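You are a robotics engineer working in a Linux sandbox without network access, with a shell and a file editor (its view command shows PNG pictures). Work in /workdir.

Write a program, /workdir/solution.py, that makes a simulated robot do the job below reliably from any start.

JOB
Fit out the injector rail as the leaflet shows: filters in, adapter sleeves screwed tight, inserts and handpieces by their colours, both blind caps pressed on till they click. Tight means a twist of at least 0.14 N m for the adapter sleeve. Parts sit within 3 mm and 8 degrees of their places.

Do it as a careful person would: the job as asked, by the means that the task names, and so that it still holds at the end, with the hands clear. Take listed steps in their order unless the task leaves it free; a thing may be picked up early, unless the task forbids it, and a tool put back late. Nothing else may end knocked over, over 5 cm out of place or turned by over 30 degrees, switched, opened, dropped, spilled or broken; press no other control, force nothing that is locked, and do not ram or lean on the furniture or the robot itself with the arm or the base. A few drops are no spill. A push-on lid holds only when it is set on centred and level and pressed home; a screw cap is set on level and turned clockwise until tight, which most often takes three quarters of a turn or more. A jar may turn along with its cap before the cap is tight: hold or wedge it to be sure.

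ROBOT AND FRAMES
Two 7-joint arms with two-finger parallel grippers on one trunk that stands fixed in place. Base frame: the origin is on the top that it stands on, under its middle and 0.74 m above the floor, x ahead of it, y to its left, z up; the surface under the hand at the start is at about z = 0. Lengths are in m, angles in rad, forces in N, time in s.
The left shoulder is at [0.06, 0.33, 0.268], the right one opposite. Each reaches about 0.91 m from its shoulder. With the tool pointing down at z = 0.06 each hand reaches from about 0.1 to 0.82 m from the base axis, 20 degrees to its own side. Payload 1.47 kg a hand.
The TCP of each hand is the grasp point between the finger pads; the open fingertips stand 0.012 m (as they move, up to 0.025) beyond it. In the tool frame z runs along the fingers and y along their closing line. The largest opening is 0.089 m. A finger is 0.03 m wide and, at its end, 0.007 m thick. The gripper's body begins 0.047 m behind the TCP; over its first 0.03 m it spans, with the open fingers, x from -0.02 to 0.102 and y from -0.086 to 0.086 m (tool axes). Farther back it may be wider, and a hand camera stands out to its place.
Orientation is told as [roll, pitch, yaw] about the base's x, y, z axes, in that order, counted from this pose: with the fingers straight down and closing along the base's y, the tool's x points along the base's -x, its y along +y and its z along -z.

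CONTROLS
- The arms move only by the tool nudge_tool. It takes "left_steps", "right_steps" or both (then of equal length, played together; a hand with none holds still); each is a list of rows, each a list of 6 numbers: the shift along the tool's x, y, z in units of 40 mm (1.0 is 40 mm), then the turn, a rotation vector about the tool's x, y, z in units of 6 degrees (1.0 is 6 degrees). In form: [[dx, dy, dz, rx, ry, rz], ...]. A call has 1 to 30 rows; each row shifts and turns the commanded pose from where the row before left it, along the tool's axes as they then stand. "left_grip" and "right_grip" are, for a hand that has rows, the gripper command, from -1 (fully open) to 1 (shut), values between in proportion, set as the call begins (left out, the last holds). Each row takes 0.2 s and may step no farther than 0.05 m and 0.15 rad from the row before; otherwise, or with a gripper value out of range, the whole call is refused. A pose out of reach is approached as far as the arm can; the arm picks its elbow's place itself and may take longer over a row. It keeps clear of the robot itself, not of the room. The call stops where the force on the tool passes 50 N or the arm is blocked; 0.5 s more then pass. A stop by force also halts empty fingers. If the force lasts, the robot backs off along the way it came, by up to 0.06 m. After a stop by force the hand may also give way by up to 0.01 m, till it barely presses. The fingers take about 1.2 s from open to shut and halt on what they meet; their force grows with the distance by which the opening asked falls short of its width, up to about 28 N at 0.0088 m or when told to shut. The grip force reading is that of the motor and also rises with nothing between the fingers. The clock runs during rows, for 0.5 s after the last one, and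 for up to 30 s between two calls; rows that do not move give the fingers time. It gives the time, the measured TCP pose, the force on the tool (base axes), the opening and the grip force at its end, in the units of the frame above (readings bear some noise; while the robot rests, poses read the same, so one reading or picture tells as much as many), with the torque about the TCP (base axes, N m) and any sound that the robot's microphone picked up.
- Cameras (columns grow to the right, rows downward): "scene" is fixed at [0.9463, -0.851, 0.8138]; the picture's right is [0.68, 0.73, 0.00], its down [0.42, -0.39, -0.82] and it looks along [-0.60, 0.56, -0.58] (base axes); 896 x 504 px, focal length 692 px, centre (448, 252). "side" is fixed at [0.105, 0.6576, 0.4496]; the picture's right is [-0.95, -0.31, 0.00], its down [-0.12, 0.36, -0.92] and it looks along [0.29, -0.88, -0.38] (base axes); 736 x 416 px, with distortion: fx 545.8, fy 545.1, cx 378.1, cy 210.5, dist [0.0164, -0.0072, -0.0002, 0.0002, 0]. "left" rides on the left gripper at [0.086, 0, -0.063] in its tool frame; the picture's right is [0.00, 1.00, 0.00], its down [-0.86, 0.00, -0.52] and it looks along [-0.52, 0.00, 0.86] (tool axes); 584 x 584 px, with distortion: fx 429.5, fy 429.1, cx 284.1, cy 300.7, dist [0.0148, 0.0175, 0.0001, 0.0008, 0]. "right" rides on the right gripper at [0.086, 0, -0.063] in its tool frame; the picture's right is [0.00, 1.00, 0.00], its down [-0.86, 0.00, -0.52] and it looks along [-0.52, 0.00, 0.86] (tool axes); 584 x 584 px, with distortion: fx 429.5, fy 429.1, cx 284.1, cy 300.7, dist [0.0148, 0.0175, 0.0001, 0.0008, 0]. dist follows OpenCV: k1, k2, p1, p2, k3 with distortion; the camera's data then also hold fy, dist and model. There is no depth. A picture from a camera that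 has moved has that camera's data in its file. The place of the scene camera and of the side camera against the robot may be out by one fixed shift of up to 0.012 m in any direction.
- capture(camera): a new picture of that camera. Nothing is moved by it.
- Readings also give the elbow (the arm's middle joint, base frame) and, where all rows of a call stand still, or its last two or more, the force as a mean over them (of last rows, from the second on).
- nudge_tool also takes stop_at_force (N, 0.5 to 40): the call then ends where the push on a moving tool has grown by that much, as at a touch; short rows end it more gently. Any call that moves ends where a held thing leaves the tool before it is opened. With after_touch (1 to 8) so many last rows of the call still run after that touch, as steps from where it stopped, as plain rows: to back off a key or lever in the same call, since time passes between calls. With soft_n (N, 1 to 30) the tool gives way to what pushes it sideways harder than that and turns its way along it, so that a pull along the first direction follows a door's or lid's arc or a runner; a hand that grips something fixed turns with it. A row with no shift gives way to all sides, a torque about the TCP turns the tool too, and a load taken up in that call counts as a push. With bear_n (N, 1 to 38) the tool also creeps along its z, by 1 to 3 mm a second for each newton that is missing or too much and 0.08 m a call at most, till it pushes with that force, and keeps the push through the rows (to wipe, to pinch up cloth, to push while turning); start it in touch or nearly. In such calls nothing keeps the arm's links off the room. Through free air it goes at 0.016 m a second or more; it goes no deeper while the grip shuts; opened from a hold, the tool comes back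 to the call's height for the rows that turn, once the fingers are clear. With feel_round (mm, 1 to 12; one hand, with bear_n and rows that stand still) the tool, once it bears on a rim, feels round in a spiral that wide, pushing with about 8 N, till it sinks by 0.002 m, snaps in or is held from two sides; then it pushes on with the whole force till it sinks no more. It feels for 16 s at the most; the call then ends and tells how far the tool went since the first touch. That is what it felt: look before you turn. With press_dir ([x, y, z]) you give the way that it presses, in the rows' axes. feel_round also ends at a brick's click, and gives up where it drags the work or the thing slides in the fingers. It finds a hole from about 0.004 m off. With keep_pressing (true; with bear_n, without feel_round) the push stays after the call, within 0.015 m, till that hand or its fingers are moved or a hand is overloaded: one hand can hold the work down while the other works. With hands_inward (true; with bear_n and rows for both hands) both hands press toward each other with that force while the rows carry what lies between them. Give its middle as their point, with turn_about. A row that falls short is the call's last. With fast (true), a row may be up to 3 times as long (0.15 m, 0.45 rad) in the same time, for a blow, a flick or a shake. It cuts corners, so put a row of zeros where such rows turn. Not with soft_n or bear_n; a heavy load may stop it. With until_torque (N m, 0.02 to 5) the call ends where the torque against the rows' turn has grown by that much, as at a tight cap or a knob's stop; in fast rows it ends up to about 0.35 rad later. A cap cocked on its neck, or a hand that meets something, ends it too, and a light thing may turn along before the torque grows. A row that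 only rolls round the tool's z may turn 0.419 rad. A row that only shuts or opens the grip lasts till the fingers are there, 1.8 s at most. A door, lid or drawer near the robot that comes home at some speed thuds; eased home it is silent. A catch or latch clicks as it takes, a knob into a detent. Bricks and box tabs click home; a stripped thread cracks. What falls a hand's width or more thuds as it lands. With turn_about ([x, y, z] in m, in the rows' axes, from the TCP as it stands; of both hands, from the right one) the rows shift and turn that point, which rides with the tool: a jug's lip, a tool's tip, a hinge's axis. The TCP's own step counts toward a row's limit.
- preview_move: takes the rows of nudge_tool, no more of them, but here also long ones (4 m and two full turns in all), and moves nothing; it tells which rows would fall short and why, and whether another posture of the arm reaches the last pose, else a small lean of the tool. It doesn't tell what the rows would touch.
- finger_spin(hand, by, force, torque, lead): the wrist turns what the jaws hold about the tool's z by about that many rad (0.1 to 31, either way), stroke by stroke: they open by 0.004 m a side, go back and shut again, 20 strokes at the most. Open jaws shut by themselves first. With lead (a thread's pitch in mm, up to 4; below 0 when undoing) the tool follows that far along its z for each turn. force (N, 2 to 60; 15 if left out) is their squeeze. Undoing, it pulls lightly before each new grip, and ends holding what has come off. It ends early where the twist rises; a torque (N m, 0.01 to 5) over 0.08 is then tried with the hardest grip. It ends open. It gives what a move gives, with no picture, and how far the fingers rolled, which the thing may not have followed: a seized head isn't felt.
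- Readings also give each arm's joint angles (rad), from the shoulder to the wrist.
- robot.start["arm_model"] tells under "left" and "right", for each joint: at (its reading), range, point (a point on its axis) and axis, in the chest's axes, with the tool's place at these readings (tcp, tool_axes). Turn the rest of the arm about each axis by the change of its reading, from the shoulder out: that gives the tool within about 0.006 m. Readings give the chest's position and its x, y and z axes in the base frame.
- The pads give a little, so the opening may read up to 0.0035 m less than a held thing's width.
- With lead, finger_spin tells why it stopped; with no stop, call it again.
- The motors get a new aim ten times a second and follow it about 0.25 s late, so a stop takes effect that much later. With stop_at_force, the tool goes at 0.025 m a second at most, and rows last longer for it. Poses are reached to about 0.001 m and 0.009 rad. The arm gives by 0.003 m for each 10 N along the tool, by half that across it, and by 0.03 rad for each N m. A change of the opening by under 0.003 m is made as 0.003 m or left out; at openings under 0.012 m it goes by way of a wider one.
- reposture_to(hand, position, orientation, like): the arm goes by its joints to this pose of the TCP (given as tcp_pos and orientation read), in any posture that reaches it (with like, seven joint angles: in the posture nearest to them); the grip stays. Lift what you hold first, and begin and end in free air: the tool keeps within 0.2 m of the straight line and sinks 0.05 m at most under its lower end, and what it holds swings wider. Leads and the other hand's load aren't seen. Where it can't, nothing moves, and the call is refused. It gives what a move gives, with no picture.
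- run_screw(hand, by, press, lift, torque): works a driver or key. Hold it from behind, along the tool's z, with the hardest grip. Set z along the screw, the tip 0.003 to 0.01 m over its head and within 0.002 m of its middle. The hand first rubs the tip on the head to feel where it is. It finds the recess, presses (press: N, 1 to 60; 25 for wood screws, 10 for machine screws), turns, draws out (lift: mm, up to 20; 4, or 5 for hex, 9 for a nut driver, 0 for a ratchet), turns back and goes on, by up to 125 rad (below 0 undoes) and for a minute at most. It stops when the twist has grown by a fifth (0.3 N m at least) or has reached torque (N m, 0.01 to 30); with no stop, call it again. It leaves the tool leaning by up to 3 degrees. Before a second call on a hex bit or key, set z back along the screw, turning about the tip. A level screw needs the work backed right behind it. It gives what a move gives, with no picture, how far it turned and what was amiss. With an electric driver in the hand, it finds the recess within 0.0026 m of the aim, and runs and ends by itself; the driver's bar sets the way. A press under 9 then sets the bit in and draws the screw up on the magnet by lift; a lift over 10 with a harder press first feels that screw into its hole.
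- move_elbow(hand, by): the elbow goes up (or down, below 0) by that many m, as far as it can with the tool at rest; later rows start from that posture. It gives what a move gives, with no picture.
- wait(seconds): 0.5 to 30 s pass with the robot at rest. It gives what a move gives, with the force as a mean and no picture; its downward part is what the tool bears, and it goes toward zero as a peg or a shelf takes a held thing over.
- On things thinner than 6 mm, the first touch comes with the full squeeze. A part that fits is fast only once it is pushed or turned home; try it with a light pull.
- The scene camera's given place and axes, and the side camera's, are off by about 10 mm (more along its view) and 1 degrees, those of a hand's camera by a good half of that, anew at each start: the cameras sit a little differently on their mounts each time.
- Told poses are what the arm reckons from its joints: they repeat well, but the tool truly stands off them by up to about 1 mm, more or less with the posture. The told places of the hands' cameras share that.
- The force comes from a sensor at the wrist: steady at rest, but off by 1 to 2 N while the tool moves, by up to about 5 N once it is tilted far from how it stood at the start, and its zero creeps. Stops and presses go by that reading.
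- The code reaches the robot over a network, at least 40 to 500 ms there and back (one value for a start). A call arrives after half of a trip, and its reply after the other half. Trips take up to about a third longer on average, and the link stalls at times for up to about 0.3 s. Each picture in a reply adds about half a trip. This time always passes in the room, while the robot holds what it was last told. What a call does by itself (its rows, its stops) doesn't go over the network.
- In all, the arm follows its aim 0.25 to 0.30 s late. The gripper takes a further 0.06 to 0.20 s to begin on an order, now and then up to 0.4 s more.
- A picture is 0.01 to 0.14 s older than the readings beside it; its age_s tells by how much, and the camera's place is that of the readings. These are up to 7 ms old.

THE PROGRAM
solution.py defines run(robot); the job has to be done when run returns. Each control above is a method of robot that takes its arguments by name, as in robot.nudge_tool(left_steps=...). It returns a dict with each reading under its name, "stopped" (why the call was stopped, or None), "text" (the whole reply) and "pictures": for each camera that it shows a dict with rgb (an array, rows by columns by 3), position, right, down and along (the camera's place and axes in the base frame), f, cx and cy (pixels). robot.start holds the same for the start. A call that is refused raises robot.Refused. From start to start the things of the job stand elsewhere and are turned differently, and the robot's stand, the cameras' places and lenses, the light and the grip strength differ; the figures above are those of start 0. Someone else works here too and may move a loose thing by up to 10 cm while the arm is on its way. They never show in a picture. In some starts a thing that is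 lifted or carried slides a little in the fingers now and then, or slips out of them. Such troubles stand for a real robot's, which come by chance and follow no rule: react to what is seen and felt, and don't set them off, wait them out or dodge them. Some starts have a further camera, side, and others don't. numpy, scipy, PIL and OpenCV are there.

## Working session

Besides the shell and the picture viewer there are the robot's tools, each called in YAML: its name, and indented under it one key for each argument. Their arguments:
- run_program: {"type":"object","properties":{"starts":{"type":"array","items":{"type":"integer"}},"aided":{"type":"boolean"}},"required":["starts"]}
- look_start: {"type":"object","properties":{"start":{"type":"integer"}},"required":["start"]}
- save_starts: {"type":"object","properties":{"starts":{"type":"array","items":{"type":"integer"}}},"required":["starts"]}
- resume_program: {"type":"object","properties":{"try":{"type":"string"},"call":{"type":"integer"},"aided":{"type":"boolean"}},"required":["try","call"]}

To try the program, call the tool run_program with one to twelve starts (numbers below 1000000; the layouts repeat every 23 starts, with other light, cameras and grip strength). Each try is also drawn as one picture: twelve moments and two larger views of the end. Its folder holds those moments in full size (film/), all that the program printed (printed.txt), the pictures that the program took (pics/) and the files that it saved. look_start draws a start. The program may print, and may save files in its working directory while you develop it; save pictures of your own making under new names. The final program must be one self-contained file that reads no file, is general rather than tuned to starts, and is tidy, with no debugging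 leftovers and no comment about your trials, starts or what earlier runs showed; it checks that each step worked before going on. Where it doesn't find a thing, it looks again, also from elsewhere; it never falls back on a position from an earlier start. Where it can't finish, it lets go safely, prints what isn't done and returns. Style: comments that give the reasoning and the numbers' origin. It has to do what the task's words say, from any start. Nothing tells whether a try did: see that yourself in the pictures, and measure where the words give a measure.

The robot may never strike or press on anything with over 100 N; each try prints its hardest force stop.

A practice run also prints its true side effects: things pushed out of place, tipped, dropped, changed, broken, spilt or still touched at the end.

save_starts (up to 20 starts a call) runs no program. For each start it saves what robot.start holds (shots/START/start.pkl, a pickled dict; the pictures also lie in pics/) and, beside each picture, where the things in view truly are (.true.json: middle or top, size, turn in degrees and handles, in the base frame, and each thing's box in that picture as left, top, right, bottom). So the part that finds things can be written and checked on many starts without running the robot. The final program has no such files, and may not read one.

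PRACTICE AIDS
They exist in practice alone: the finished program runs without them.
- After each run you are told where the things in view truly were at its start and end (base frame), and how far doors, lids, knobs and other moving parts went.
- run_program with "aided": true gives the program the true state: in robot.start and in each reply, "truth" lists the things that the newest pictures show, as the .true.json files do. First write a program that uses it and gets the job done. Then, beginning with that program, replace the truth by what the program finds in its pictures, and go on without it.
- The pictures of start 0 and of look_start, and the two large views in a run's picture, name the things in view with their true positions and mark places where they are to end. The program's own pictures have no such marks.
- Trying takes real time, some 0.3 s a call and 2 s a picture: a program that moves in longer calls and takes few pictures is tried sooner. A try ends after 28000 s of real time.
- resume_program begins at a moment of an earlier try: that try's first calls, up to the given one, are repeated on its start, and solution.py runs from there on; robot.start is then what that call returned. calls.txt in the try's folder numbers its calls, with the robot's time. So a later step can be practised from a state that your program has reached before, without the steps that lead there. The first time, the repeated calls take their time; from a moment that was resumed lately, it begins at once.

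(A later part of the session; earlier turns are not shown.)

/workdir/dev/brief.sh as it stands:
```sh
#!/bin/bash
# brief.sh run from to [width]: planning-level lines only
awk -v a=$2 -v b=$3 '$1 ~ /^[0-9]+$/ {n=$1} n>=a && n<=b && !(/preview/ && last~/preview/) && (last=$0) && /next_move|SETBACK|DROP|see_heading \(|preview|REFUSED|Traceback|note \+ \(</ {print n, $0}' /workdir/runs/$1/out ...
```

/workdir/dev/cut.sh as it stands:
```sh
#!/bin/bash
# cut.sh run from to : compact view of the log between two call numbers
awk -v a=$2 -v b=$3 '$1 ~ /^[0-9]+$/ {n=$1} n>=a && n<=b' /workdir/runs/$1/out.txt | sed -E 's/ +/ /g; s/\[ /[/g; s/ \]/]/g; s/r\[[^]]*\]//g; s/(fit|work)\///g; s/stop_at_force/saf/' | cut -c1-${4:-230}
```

View /workdir/tmp/m0.png

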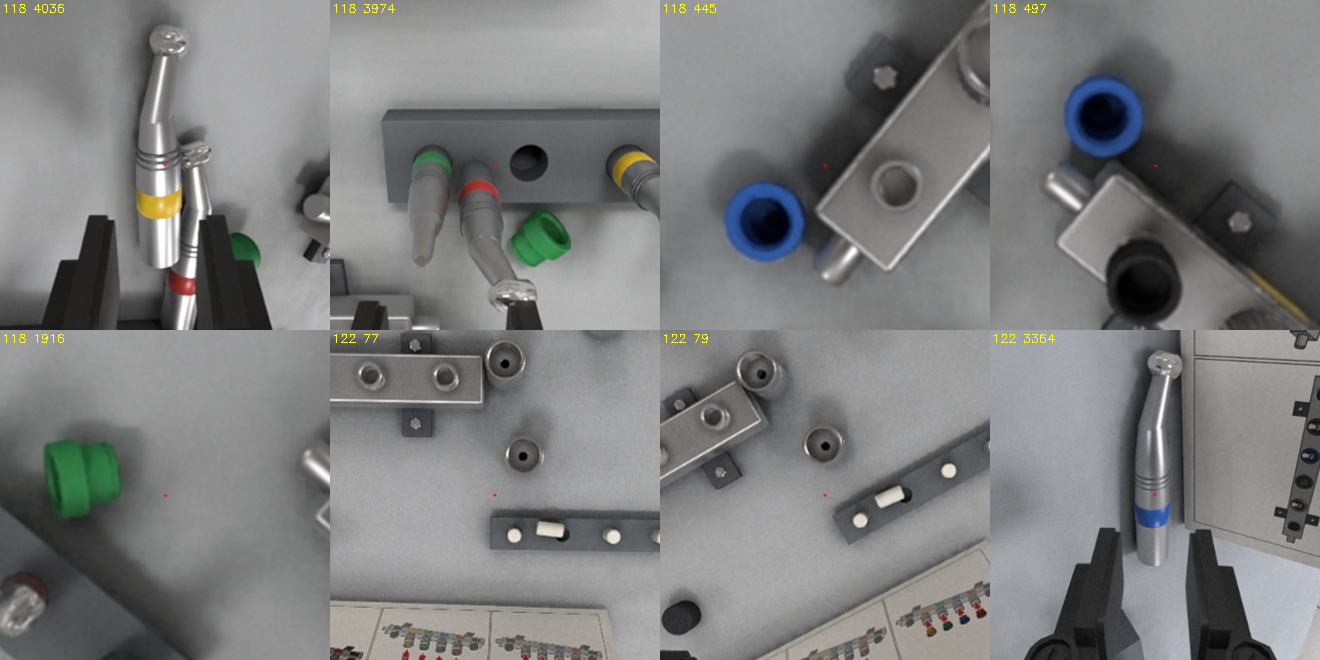

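```bash
cd /workdir/dev; ./cut.sh 033_start118 1824 1828 210;  ./brief.sh 033_start118 1862 2281 120 | grep "Move\|did not close" | grep -v transfer | sed -E 's/<green insert//; s/ -> .*//' | awk '{printf "%s; ", $0}' | cut -c1-1800; echo; ./cut.sh 033_start118 1862 3935 150 | grep -B3 "take SETBACK the fingers did not" | grep -v "take \[\|SETBACK\|^--" | cut -c1-120 | head -8
```

```text
1824 7244s r take/_go2/go {'saf': 10} [0.3 -0.3759 0.0783] w 0.0456 0.0 F [-0.8 -0.4 1.5] q7 -1.6 
1825 look r pose-aim [0.2 -0.3 -0.6] [-2. -1. -1.]
 locate (view <green insert [0.328 -0.4026 0.016] 0.67 ~h-44 t15> 0.0140) -> <green insert [0.3274 -0.4016 0.016] 0.96 ~h-42 t15> 0.2s
 locate (view <green insert [0.328 -0.4026 0.016] 0.00 ~h136 t0> 0.0140) -> None 0.4s
1826 7248s r take/feel {'saf': 4.0} [0.3104 -0.3861 0.0337] w 0.0456 0.1 F [-1. -0.4 1.3] q7 -1.4 
1827 7250s r transfer/take/open_to {'right_grip': 0.37} [0.3104 -0.3862 0.0337] w 0.0275 0.0 F [-1. -0.5 1.4] q7 -1.4 
1828 7251s r transfer/take/open_to {'right_grip': -0.03} [0.3104 -0.3862 0.0336] w 0.0456 0.1 F [-1. -0.5 1.4] q7 -1.4 
1882 Move(right  [0.327 -0.401 0.016] 0.96 ~h-42 t15> y-42p-20r0; 1893 take SETBACK the fingers did not close on it; 1893 Move(left  [0.327 -0.401 0.016] 0.94 ~h-42 t15> y138p35r0; 1903 Move(right  [0.327 -0.401 0.016] 0.94 ~h-42 t15> y138p-0r0; 1944 Move(right  [0.326 -0.404 0.016] 0.62 ~h140 t-2> y-40p-20r-0; 1952 Move(right  [0.329 -0.400 0.016] 0.88 ~h-40 t15> y-40p-20r0; 1964 take SETBACK the fingers did not close on it; 1964 Move(right  [0.329 -0.400 0.016] 0.84 ~h-40 t15> y140p20r-0; 1976 take SETBACK the fingers did not close on it; 1976 Move(right  [0.330 -0.401 0.016] 0.84 ~h-39 t15> y-39p-20r-0; 1988 take SETBACK the fingers did not close on it; 1988 Move(right  [0.329 -0.400 0.016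] 0.78 ~h-41 t15> y139p-0r-0; 2029 Move(left  [0.328 -0.399 0.016] 0.67 ~h-44 t2> y136p35r0; 2038 Move(right  [0.328 -0.399 0.016] 0.67 ~h-44 t2> y46p-20r-0; 2047 Move(left  [0.328 -0.402 0.016] 0.80 ~h-44 t15> y136p35r0; 2057 Move(left  [0.328 -0.402 0.016] 0.80 ~h-44 t15> y136p35r0; 2065 Move(right  [0.328 -0.402 0.016] 0.80 ~h-44 t15> y-44p0r0; 2074 Move(right  [0.329 -0.400 0.016] 0.72 ~h-39 t15> y-39p-20r0; 2086 take SETBACK the fingers did not close on it; 2086 Move(right  [0.329 -0.400 0.016] 0.86 ~h-39 t15> y141p20r-0; 2098 take SETBACK the fingers did not close on it; 2098 Move(right  [0.330 -0.401 0.016] 0.86 ~h-39 t15> y141p-0r0; 2139 Move(left  [0.332 -0.399 0.016] 0.68 ~h139 t-6> y139p35r-0; 2148 Move(right  [0.332 -0.399 0.016] 0.68 ~h139 t-6> y-41p-20r0; 2157 Move(right  [0.328 -0.4 0.016] 0.82 ~h-39 t15> y-39p-20r0; 2169 take SETBACK the fingers did not close on it; 2169 Move(right  [0.329 -0.399 0.016] 0.80 ~h-41 t15> y139p20r-0; 2181 take SETBACK the fingers did not close on it; 2181 Move(right  [0.330 -0.401 0.016] 0.86 ~h-40 t15> y-40p-20r0; 2193 take SETBACK the

1891 7434s r transfer/take/open_to {'right_grip': 0.37} [0.3128 -0.3884 0.0335] w 0.028 0.1 F [-0.8 -0.4 1.3] q7 -1.4 
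1892 7435s r transfer/take/open_to {'right_grip': -0.03} [0.3128 -0.3885 0.0335] w 0.0461 0.1 F [-0.8 -0.3 1.3] q7 -1.4 
1962 7654s r transfer/take/open_to {'right_grip': 0.37} [0.3116 -0.3852 0.0342] w 0.028 0.1 F [-0.8 -0.5 1.3] q7 -1.5 
1963 7655s r transfer/take/open_to {'right_grip': -0.03} [0.3116 -0.3852 0.0342] w 0.0461 0.1 F [-0.8 -0.5 1.3] q7 -1.5 
1974 7686s r transfer/take/open_to {'right_grip': 0.37} [0.3126 -0.3871 0.0329] w 0.028 0.1 F [-1. -0.5 1.4] q7 1.7 
1975 7687s r transfer/take/open_to {'right_grip': -0.03} [0.3126 -0.3871 0.0328] w 0.0461 0.0 F [-1.1 -0.3 1.4] q7 1.7 
1986 7719s r transfer/take/open_to {'right_grip': 0.37} [0.3113 -0.3851 0.0332] w 0.028 0.0 F [-0.9 -0.5 1.4] q7 -1.4 
1987 7721s r transfer/take/open_to {'right_grip': -0.03} [0.3113 -0.3851 0.0331] w 0.0461 0.0 F [-0.9 -0.5 1.5] q7 -1.4 
```

```bash
cd /workdir && ls && wc -l src/* && cat build.sh && cat src/a_head.py src/b_shapes.py
```

```text
build.sh
dev
pics
runs
shots
solution.py
src
start0
tmp
tools_mont.py
   105 src/a_head.py
   163 src/b_shapes.py
   160 src/c_view.py
   278 src/d_find.py
   145 src/e_calibrate.py
   236 src/f_arm.py
   140 src/g_bench.py
   264 src/h_plan.py
   456 src/i_job.py
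  1947 total
#!/bin/bash
cd /workdir; cat src/[a-y]_*.py > solution.py; [ "$1" = final ] || cat dev/tail.py >> solution.py; python3 -c "import ast;ast.parse(open('solution.py').read())"; wc -l solution.py
"""Fits out the injector rail as its leaflet shows.

Everything is found with the two hand cameras. Each camera is first calibrated against its own
fingers, then the bench is surveyed from above, and the parts go on in the leaflet's order: filters,
sleeves, blind caps, inserts, handpieces. Each part is looked at again just before it is taken,
measured in the fingers, lowered by touch, and checked afterwards. A part that has been moved or has
slipped from the fingers is looked for, stood up again if it has fallen over, and fitted anew.

Lengths are in m, angles in rad, forces in N. A pose is a 4 x 4 matrix. A part's own frame has its
origin in the middle of its underside and z up along its axis.
"""
from dataclasses import dataclass
from functools import lru_cache
from itertools import combinations, islice, product

import cv2
import numpy as np
from numpy.linalg import inv, norm
from scipy import ndimage
from scipy.optimize import least_squares
from scipy.spatial import ConvexHull
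from scipy.spatial.transform import Rotation

UP = np.array([0.0, 0.0, 1.0])


def frame(shift=(0, 0, 0), turn=(0, 0, 0)):
    """The pose with this origin and this rotation vector."""
    pose = np.eye(4)
    pose[:3, :3] = cv2.Rodrigues(np.array(turn, float))[0]
    pose[:3, 3] = shift
    return pose


def apply(pose, points):
    return np.asarray(points) @ pose[:3, :3].T + pose[:3, 3]


def circle(radius, z=0.0, count=40):
    angle = np.arange(count) * 2 * np.pi / count
    return np.c_[radius * np.cos(angle), radius * np.sin(angle), np.full(count, z)]


def grid(*axes):
    return np.stack(np.meshgrid(*axes, indexing="ij"), -1).reshape(-1, len(axes))


def raised(pose, height):
    return frame([0, 0, height]) @ pose


def apart(a, b):
    """The distance between two points as seen from above."""
    return norm(a[:2] - b[:2])


def yaw_of(pose):
    return np.arctan2(-pose[0, 1], pose[1, 1])


def turn_between(a, b):
    return Rotation.from_matrix(a[:3, :3].T @ b[:3, :3]).as_rotvec()


def block(pose, half_x, half_y, low, high, rounding=0.0):
    """A box about the pose's z axis, grown sideways by rounding (a cylinder if it is only that)."""
    return inv(pose @ frame([0, 0, (low + high) / 2])), np.array([half_x, half_y, (high - low) / 2]), rounding


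def clearance(points, blocks, enough=0.06):
    """For each set of points (the last axis but one), its least distance from the blocks; 0 or less inside.

    Heights are known better than places, so a gap above a block counts double.
    """
    least, flat = np.full(points.shape[:-2], enough), points.reshape(-1, 3)
    corners = grid(*np.c_[flat.min(0), flat.max(0)])
    for into, half, rounding in blocks:
        bounds = apply(into, corners)
        if (np.maximum(bounds.min(0), -bounds.max(0)) < half + rounding + enough).all():
            out = np.maximum(abs(apply(into, points)) - half, 0)
            side = np.hypot(out[..., 0], out[..., 1]) - rounding
            distance = np.where(out[..., 2] > 0, np.hypot(np.maximum(side, 0), 2 * out[..., 2]), side)
            least = np.minimum(least, distance.min(-1))
    return least


class Setback(Exception):
    """A step did not go as planned; the part is tried again from a fresh look, and in another way."""


class Upset(Setback):
    """Something has moved or slipped; the way it was tried was not to blame."""


class Loss(Upset):
    """The part has left the fingers."""


# The hand camera in the tool frame, as the robot's description gives it (tilted by 31.16 degrees).
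CAMERA = frame([0.086, 0, -0.063], [0, -np.radians(31.16), 0]) @ frame(turn=[0, 0, np.pi / 2])


def tip_depth(width):
    """How far the fingertips stand beyond the TCP: 0.012 when open, on links 0.055 long."""
    return np.sqrt(0.055 ** 2 - (width / 2 - 0.009) ** 2) - 0.030


# ---------------------------------------------------------------------------------------------
# What the things look like. All sizes were measured in close, calibrated hand-camera pictures.
# ---------------------------------------------------------------------------------------------

@dataclass(frozen=True)
class Kind:
    name: str
    radius: float
    height: float
    middle: float       # height of the point by which it is found: its middle, or that of a handpiece's coloured band
    rest: float         # height of its underside where it waits (on the bench or in its holder)
    seat: float         # height of its underside once it is fitted
    mouth: float        # height of the rim that it goes into or onto
    slack: float        # first touch no higher than this above the seat: it is in, not on that rim
    reach: float        # how far above its underside the fingertips end when they take it
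    body: tuple = ()    # (radius, z) of the circles that make its silhouette
    belts: tuple = ()   # circles round its side, of which only the near half shows
    rim: tuple = ()     # the circle that shows on its upper end
    hole: tuple = ()    # and the one on its underside
    streaks: tuple = ()  # stretches of its side where lines run along it
    grooves: tuple = ()  # and where they run round it
    sunk: float = 0.0   # how deep it stands in its holder
    slope: float = 0.0  # how its axis rises when it lies on its side
    squash: float = 0.0  # rubber is held this much under its width, all else with a full squeeze


FILTER = Kind("filter", 0.006, 0.024, 0.012, rest=0.004, seat=0.034, mouth=0.046, slack=0.004, reach=0.0155, sunk=0.008,
              body=((0.005, 0.0), (0.006, 0.0015), (0.006, 0.0225), (0.005, 0.024)), rim=(0.005, 0.024), hole=(0.005, 0.0))
SLEEVE = Kind("sleeve", 0.016, 0.043, 0.0215, rest=0.0, seat=0.0345, mouth=0.046, slack=0.007, reach=0.026,
              body=((0.016, 0.0), (0.016, 0.0418)), rim=(0.0133, 0.0412), hole=(0.011, 0.0),
              streaks=((0.001, 0.022),), grooves=((0.0235, 0.0305),))
CAP = Kind("cap", 0.014, 0.02, 0.01, rest=0.0, seat=0.034, mouth=0.046, slack=0.009, reach=0.006, squash=0.004,
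           body=((0.0134, 0.0), (0.014, 0.0005), (0.014, 0.018), (0.0125, 0.0198)))
INSERT = Kind("insert", 0.016, 0.026, 0.013, rest=0.0, seat=0.063, mouth=0.0775, slack=0.006, reach=0.0165, squash=0.004,
              body=((0.0123, 0.0017), (0.0159, 0.0157), (0.0159, 0.0259)), rim=(0.01, 0.0246), slope=0.26)
HANDPIECE = Kind("handpiece", 0.0095, 0.119, 0.0368, rest=0.006, seat=0.066, mouth=0.089, slack=0.005, reach=0.052,
                 sunk=0.024, belts=((0.0095, 0.0014), (0.0098, 0.0308), (0.0098, 0.0427)),
                 streaks=((0.0, 0.031), (0.064, 0.11)))

HUES = {"red": 0, "yellow": 47, "green": 138, "blue": 218}   # degrees, with the bench taken as grey
PORTS = np.array([[0, 0.06 * (2.5 - k), 0.0455] for k in range(6)])   # their rims, in the rail's frame
UPENDED, LYING, UPRIGHT = -1, 0, 1   # a part's stance; a quarter turn takes it from one to the next


@dataclass(eq=False)
class Part:
    kind: Kind
    colour: str     # a key of HUES, or "" for filters, sleeves and caps
    pose: np.ndarray
    score: float = 0.0

    @property
    def pos(self):
        return self.pose[:3, 3]

    @property
    def mark(self):
        return apply(self.pose, UP * self.kind.middle)

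    @property
    def stance(self):
        return int(self.pose[2, 2] / 0.95)

    @property
    def heading(self):
        """As seen from above: where its own x points if it is upright, and its upper end if it is lying."""
        return yaw_of(self.pose)

    def overlaps(self, other):
        return apart(self.mark, other.mark) < self.kind.radius + other.kind.radius - 0.004

    def at(self, pose):
        return Part(self.kind, self.colour, pose)

    def on_bench(self, spot, heading, stance):
        """The same part as it would rest on this spot."""
        kind = self.kind
        z = {UPENDED: kind.height - kind.middle, LYING: kind.radius, UPRIGHT: kind.middle}[stance]
        return self.at(tilted(kind, [*spot[:2], z], heading, stance * np.pi / 2))

    def __str__(self):
        return f"{self.colour} {self.kind.name}".strip()


def tilted(kind, mark, heading, rise):
    """The pose of a part with its middle at the mark and its axis rising by that angle towards heading."""
    return frame(mark, UP * heading) @ frame(turn=[0, np.pi / 2 - rise, 0]) @ frame(-UP * kind.middle)


def strokes(lines, step):
    """Points and tangents along straight edges; the ends are left out, as corners are rounded."""
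    points, tangents = [], []
    for a, b in np.array(lines, float):
        count = max(2, int(norm(b - a) / step))
        points.append(a + (b - a) * np.linspace(0.15, 0.85, count)[:, None])
        tangents.append(np.tile((b - a) / norm(b - a), (count, 1)))
    return np.vstack(points), np.vstack(tangents)


def finger_outline(width):
    """The fingers' edges that the hand camera sees against the bench, in the tool frame."""
    y, z = width / 2, tip_depth(width) - 0.0025
    lines = [[(0.016, y + 0.002, z), (0.016, y + 0.0069, z)],
             [(0.016, y + 0.0069, z), (0.016, y + 0.0069, z - 0.014)],
             [(0.0145, y, z + 0.0012), (-0.0145, y, z + 0.0012)],
             [(-0.0145, y, z + 0.0012), (-0.0145, y, z - 0.03)]]
    if width < 0.05:   # only then does the block on a finger's back stand out from behind it
        lines += [[(0.0082, y + 0.0095, z - 0.0092), (0.0082, y + 0.0138, z - 0.0092)],
                  [(0.0082, y + 0.0138, z - 0.0092), (0.0082, y + 0.0138, z - 0.027)]]
    return strokes(np.concatenate([lines, np.multiply(lines, [1, -1, 1])]), 0.0015)


def part_outline(kind, eye):
    """Points and tangents of the edges that a camera at eye sees of a part; all in the part's frame."""
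    along = np.cross(UP, circle(1.0))
    off_axis = norm(eye[:2])

    def sides(circles):
        """The two lines where the sight grazes each straight stretch between these circles."""
        return [strokes([[(r * np.cos(a), r * np.sin(a), z) for z in (low, high)]], 0.003)
                for (r, low), (upper_r, high) in zip(circles, circles[1:]) if abs(r - upper_r) < 0.0005 and off_axis > r
                for a in np.arctan2(eye[1], eye[0]) + np.arccos(r / off_axis) * np.array([-1, 1])]

    near = circle(1.0) @ eye > 0.25 * off_axis
    # The circle on an end counts where it is seen at least 3 mm wide.
    pieces = [(circle(*ring), along) for ring, end in ((kind.rim, 1), (kind.hole, -1))
              if ring and 2 * ring[0] * end * (eye[2] - ring[1]) > 0.003 * off_axis]
    pieces += [(circle(r, z)[near], along[near]) for r, z in kind.belts] + sides(kind.belts)
    if kind.body:
        points, tangents = map(np.vstack, zip(*[(circle(r, z), along) for r, z in kind.body], *sides(kind.body)))
        # The silhouette is what lies on the convex hull as seen from the eye.
        seen = (points - eye) @ np.linalg.svd([eye])[2].T
        flat = seen[:, 1:] / seen[:, :1]
        faces = ConvexHull(flat).equations
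        outer = (flat @ faces[:, :2].T + faces[:, 2]).max(1) > -1e-4
        pieces.append((points[outer], tangents[outer]))
    return tuple(map(np.vstack, zip(*pieces)))


def markings(kind, eye):
    """The lines on a part's steel where it faces the eye: points and tangents of the streaks, and of the grooves."""
    ring = circle(kind.radius, count=24)
    ring = ring[ring @ eye > 0.8 * kind.radius * norm(eye[:2])]
    found = []
    for stretches, tangents in ((kind.streaks, np.tile(UP, (len(ring), 1))), (kind.grooves, np.cross(UP, ring) / kind.radius)):
        levels = [z for low, high in stretches for z in np.arange(low + 0.001, high, 0.0015)]
        if levels:
            found.append((np.vstack([ring + UP * z for z in levels]), np.tile(tangents, (len(levels), 1))))
    return found


def lying_pattern(kind, heading):
    """A lying part as seen from above, in the form that View.matches takes: sides and streaks that stop at its ends."""
    def pattern(x, y, cell):
        turned = (x + 1j * y) * np.exp(-1j * heading)
        beyond, off = abs(turned.real) - kind.height / 2, abs(turned.imag) / kind.radius
        along = np.maximum(abs(off - 1) * kind.radius < max(cell, 0.001), 0.3 * (off < 1) * bool(kind.streaks))
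        along = along * np.select([beyond < 0, beyond < 0.002, beyond < 0.007], [1, 0, -1.5])
        return (((abs(beyond) < 0.0015) & (off < 0.8)) - along) * np.exp(2j * heading)

    return pattern
```

```bash
cd /workdir && cat src/h_plan.py
```

```text
# ---------------------------------------------------------------------------------------------
# Planning: which hand takes a part, how, and along which way
# ---------------------------------------------------------------------------------------------

YAWS = np.radians(np.arange(0, 360, 10))
PITCHES = np.radians([0, -10, 10, -18, 18, -26, -34, -42])
CORNER_PITCHES = np.radians([52, 58, 47, -35])  # at either end of a quarter turn the camera still clears the bench
LEAN_COST = 8   # for each rad: an upright hand holds best, so it leans only where it can't get there otherwise
AIR = 0.007     # between a part and each of the open fingers
HOVER = 0.055   # from this high over its seat, a held part no longer hides the seat from the camera


def standoff(part, grip):
    """The pose on the way to this grip from which the part is looked at, with the fingertips above it."""
    return backed(grip, (0.045 if part.stance == LYING else part.kind.height - part.kind.reach + 0.03) / -grip[2, 2])


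def way_out(part, grip, z=TRAVEL):
    """The way up from a grip. A part may stand under an overhang, so the hand first draws well back."""
    return way_up(grip, z, 0.075 if part.stance == LYING else 0.15)


def lifted(part, grip):
    """The grip raised until the part is out of its holder."""
    return raised(grip, part.kind.sunk + 0.005)


def likeness(first, second):
    """How alike two poses of the tool are turned: 1 if the same, near 0 if they differ by a radian."""
    return np.exp(-(norm(turn_between(first, second)) / 0.5) ** 2)


def lowest_cost(options):
    return min((cost for cost, _ in options), default=np.inf)


@dataclass
class Move:
    """One part from one place to another."""
    arm: Arm
    part: Part
    target: Part        # the same part as it is to end
    held: np.ndarray    # its pose in the tool frame
    width: float        # its size between the pads
    air: float = AIR
    hover: float = HOVER    # the carry ends this far above the target; 0 if it is only drawn along the bench
    port: int = None    # None for a move to another spot on the bench
    way: list = None    # the tool's poses from just above the grip to above the goal, once the part is taken

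    @property
    def grip(self):
        return self.part.pose @ inv(self.held)

    @property
    def goal(self):
        return self.target.pose @ inv(self.held)

    @property
    def opening(self):
        return self.width + 2 * self.air

    @property
    def hold(self):
        return self.width - self.part.kind.squash if self.part.kind.squash else 0.0


class Planner:
    """Plans the moves for one step. It weighs options as (cost, move); a cost under 4 is an easy move."""

    def __init__(self, arms, bench, port):
        self.arms, self.bench, self.port = arms, bench, port
        self.busy = None    # the arm that is at work; changing to the other one takes time
        self.failed = []    # moves that did not work
        self.detours = 0    # how many moves have only led to another spot on the bench

    def costs(self, arm, paths, opening, but):
        """How awkward each of these paths of the hand is, and inf where it won't do.

        Less than 12 mm between the hand and anything else costs, and so do a joint within 0.4 rad of its
        stop and work near the other arm.
        """
        paths = np.array(paths)
        leeway = np.minimum(arm.leeway(paths[:, 0], self.bench.things(but)), arm.leeway(paths[:, -1]))
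        costs, able = np.full(len(paths), np.inf), leeway > 0.02
        if able.any():
            points = np.array([np.vstack([apply(pose, hand_points(opening)) for pose in path]) for path in paths[able]])
            room = clearance(points, self.bench.blocks(but), 0.012)
            crowding = np.maximum(0.3 - norm(paths[able, 0, :2, 3] - arm.base[:2] * [1, -1], axis=1), 0)
            cost = (0.012 - room) / 0.004 + np.maximum(0.4 - leeway[able], 0) + 10 * crowding
            costs[able] = np.where((room > 0.0005) & (points[..., 2].min(1) > 0.001), cost, np.inf)
        return costs

    def taking_costs(self, arm, part, grips, opening):
        paths, sights = [], []
        for grip in grips:
            out, top = way_out(part, lifted(part, grip))
            paths.append([grip, lifted(part, grip), backed(grip, 0.04), standoff(part, grip), out, top])
            sights.append(np.linspace(part.mark, apply(standoff(part, grip), CAMERA[:3, 3]), 20))
        costs = self.costs(arm, paths, opening, self.bench.itself(part))
        costs += 2 * (clearance(np.array(sights), self.bench.blocks(self.bench.itself(part))) < 0.003)
        if part.kind is HANDPIECE and part.stance == UPRIGHT:
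            # Its head has to point roughly along the pads, or it meets the finger links.
            askew = np.arcsin(np.minimum(abs(np.array(grips)[:, :3, 1] @ part.pose[:3, 0]), 1))
            costs = np.where(askew < np.radians(35), costs + 2 * askew, np.inf)
            # From nearly straight above, its body hides its band.
            costs += [3 * (apart(sight[0], sight[-1]) < 0.3 * norm(sight[0] - sight[-1])) for sight in sights]
        for move in self.failed:
            if move.arm is arm and apart(move.part.pos, part.pos) < 0.02:
                costs += [0.5 + 2 * likeness(move.grip, grip) for grip in grips]
        return costs

    def can_take(self, move):
        return np.isfinite(self.taking_costs(move.arm, move.part, [move.grip], move.opening)[0])

    def giving_costs(self, moves):
        arm, part, port, paths = moves[0].arm, moves[0].part, moves[0].port, []
        for move in moves:
            goal = move.goal
            # Sleeves are screwed, and caps and inserts pressed, with the hand upright.
            upright = tool_pose(goal[:3, 3], yaw_of(goal)) if port is not None and not part.kind.sunk else goal
            paths.append([goal, upright, backed(goal, 0.04), standoff(move.target, goal), raised(goal, move.hover)])
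        but = self.bench.itself(part) + ([] if port is None else self.bench.on_port(port))
        costs = self.costs(arm, paths, moves[0].opening, but)
        for failed in self.failed:
            if failed.arm is arm:
                costs += [0.7 * (failed.port == port) + likeness(failed.goal, path[0]) for path in paths]
        return costs

    def options(self, arm, part, grips, extra, targets, width, air=AIR, **how):
        """The better ones of these grips, which cost so much extra, each with each of the targets (part: its cost)."""
        taking = self.taking_costs(arm, part, grips, width + 2 * air) + extra + 0.25 * (arm is not self.busy)
        pairs = [(taking[k] + cost, Move(arm, part, target, inv(grips[k]) @ part.pose, width, air, **how))
                 for k in np.argsort(taking)[:max(3, 36 // (len(targets) or 1))] if np.isfinite(taking[k])
                 for target, cost in targets.items()]
        giving = self.giving_costs([move for _, move in pairs]) if pairs else []
        return [(first + second + 0.1 * norm(turn_between(move.grip, move.goal)), move)
                for (first, move), second in zip(pairs, giving) if np.isfinite(second)]

    def fitting(self, parts, turns):
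        """Moves that bring one of these upright parts to the port, turned by one of these angles against the rail."""
        options = []
        for pitch, arm, part in product(PITCHES, self.arms, parts):
            kind, extra = part.kind, LEAN_COST * abs(pitch)
            if extra <= lowest_cost(options):
                seat = self.bench.seated(arm, kind, part.colour, self.port).pose
                options += self.options(arm, part, [grip_pose(kind, part.pos, part.heading + yaw, pitch) for yaw in YAWS],
                                        extra, {part.at(seat @ frame(turn=UP * turn)): 0 for turn in turns},
                                        2 * kind.radius, hover=kind.mouth - kind.seat + HOVER, port=self.port)
        return options

    def room(self, part, poses):
        """How much space the part has round it in each of these poses."""
        points = np.array([apply(pose, part_points(part.kind)) for pose in poses])
        return clearance(points, self.bench.blocks(self.bench.itself(part)))

    def places(self, part, stance):
        """The part in that stance in a few roomy clearings, each with what it would cost to take it from there."""
        clearings = sorted(self.bench.clearings)
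        if not clearings:
            return {}
        spots, poses = [], np.array([frame([x, y, 0]) for x, y in clearings])
        for pose in poses[np.argsort(0.1 * norm(poses[:, :3, 3] - part.mark, axis=1) - self.room(part, poses))]:
            if all(apart(pose[:3, 3], spot) > 0.07 for spot in spots):
                spots.append(pose[:3, 3])
        places = [part.on_bench(spot, yaw, stance) for spot in spots[:8] for yaw in YAWS[::4]]
        grips = [[corner_grip(place, pitch) for pitch in CORNER_PITCHES[[0, -1]]] if stance != UPRIGHT else
                 [grip_pose(part.kind, place.pos, place.heading + turn) for turn in (0, np.pi)] for place in places]
        paths = [[grip, *way_out(place, grip, 0.25)] for place, pair in zip(places, grips) for grip in pair]
        costs = np.hstack([self.costs(arm, paths, 2 * (part.kind.radius + AIR), self.bench.itself(part)).reshape(-1, 2)
                           for arm in self.arms])
        # One good grip is needed there, and more of them leave more choice.
        costs = costs.min(1) + 0.5 * np.isinf(costs).sum(1)
        roomy = self.room(part, [place.pose for place in places]) > 0.025
        return {place: cost for place, cost, fits in zip(places, costs, roomy) if fits and np.isfinite(cost)}

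    def turning(self, part):
        """Moves that stand a lying part on its end, or lay an upended one on its side.

        A hand that came from above would end level, with its body in the bench. So it takes the part leaning
        one way, and sets it down leaning the other way.
        """
        width = 2 * part.kind.radius
        if part.kind is HANDPIECE and (self.room(part, [part.pose])[0] < 0.002 or part.mark[2] > width / 2 + 0.002):
            return []   # it may be propped on something, at an angle that isn't known well enough
        if part.stance == UPENDED:
            # It is round, so it may be taken to face the way in which a hand leans best.
            ways = [part.on_bench(part.mark, yaw, UPENDED) for yaw in YAWS]
            grips = [corner_grip(way, CORNER_PITCHES[0]) for way in ways]
            costs = np.min([self.taking_costs(arm, part, grips, width + 2 * AIR) for arm in self.arms], axis=0)
            part.pose = ways[costs.argmin()].pose
        grips, places = [corner_grip(part, pitch) for pitch in CORNER_PITCHES], self.places(part, part.stance + 1)
        return sum((self.options(arm, part, grips, 0, places, width) for arm in self.arms), [])

    def shifting(self, part):
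        """Moves that bring a part as it is to a clearing, where it can be taken in a better way."""
        kind = part.kind
        places = {place: cost for place, cost in self.places(part, part.stance).items() if apart(place.mark, part.mark) > 0.04}
        if part.stance != LYING:
            # An upended part is taken low down, where an insert has its flange.
            foot = part.pos if part.stance == UPRIGHT else np.r_[part.pos[:2], foothold(kind.height) - kind.reach]
            yaws, pitches = grid(part.heading + YAWS, PITCHES).T
            ways = [([grip_pose(kind, foot, *angles) for angles in zip(yaws, pitches)],
                     LEAN_COST * abs(pitches), 2 * kind.radius)]
        else:
            # What has rolled against something lies along it, and has its ends free.
            sizes = [(0, 2 * kind.radius)] + [(np.pi / 2, kind.height)] * (kind is not HANDPIECE)
            turns, asides, pitches = grid([0, np.pi], [0, 0.008, -0.008, 0.013, -0.013, 0.0165, -0.0165],
                                          np.radians([0, -20, 20, 35])).T
            ways = [([lying_grip(part, *way, 0, width, width + 2 * AIR) for way in zip(turns + across, asides, pitches)],
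                     50 * abs(asides) + 3 * abs(pitches), width) for across, width in sizes]
        return sum((self.options(arm, part, grips, extra + 2 * (1 + self.detours), places, width)
                    for arm, (grips, extra, width) in product(self.arms, ways)), [])

    def drawing_out(self, part):
        """Moves that nip a lying part where it is too close to something, and draw it away along the bench."""
        shifts, width, air = np.vstack([circle(0.03, count=12), circle(0.05, count=12)]), 2 * part.kind.radius, 0.0025
        room = np.array([self.room(part, [frame(share * shift) @ part.pose for share in (0, 0.1, 0.3, 0.6, 1)])
                         for shift in shifts])
        freed = (room.min(1) > room[:, 0] - 0.001) & (room[:, -1] > room[:, 0] + 0.005)
        places = [part.at(frame(shifts[k]) @ part.pose) for k in np.argsort(-room[:, -1]) if freed[k]][:2]
        grips = [lying_grip(part, turn, aside, 0, roll, width, width + 2 * air)
                 for turn, aside, roll in grid([0, np.pi], [0, 0.02, -0.02], np.radians([0, -18, 18, -33, 33]))]
        return sum((self.options(arm, part, grips, 6, dict.fromkeys(places, 0), width, air, hover=0.0)
                    for arm in self.arms), [])

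    def next_move(self, parts, busy):
        """The best move towards getting one of these parts onto the port, or None."""
        self.busy, upright = busy, [part for part in parts if part.stance == UPRIGHT]
        # A handpiece is to face as on the leaflet; the other parts are round.
        facing = any(part.kind is HANDPIECE for part in upright)
        options = self.fitting(upright, [0] if facing else YAWS[::2])
        for moves, stances, easy in ((self.turning, (UPENDED, LYING), 4), (self.shifting, (UPENDED, LYING, UPRIGHT), 4),
                                     (self.drawing_out, (LYING,), 8)):
            for part in parts:
                if part.stance in stances and lowest_cost(options) > easy:
                    options += moves(part)
        if facing and lowest_cost(options) > 14:
            options = self.fitting(upright, YAWS[::2]) or options
        return min(options, key=lambda option: option[0])[1] if options else None

    def routes(self, move):
        """Ways from the grip to above the goal, the plainest first.

        Each runs as low as leaves 0.02 of room, so that a part that slips has little way to fall.
        """
        arm, part, end = move.arm, move.part, raised(move.goal, move.hover)
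        if not move.hover:
            yield [move.grip, end]
            return
        start, blocks = lifted(part, move.grip), self.bench.blocks(self.bench.itself(part))
        load = apply(move.held, part_points(part.kind))
        if part.kind is HANDPIECE:   # its smooth taper may slide down between the pads
            load = np.vstack([load, apply(move.held, circle(part.kind.radius, -0.03, 8))])
        body = np.vstack([hand_points(move.width), load])
        for needed, righting, bulge in product((0.02, 0.006), (0, 1), (0, 0.06, -0.06, 0.12, -0.12, 0.18, -0.18)):
            for z in np.arange(max(start[2, 3], end[2, 3]), TRAVEL + 0.04, 0.03):
                out, top = way_out(part, start, z)
                over = [top] + arm.arc(top, raised(end, z - end[2, 3]), bulge, righting)
                if (clearance(np.vstack([apply(pose, body) for pose in over]), blocks, needed) >= needed
                        and arm.leeway(over, self.bench.things()).min() > 0):
                    yield [start, out, *over, end]
                    break
```

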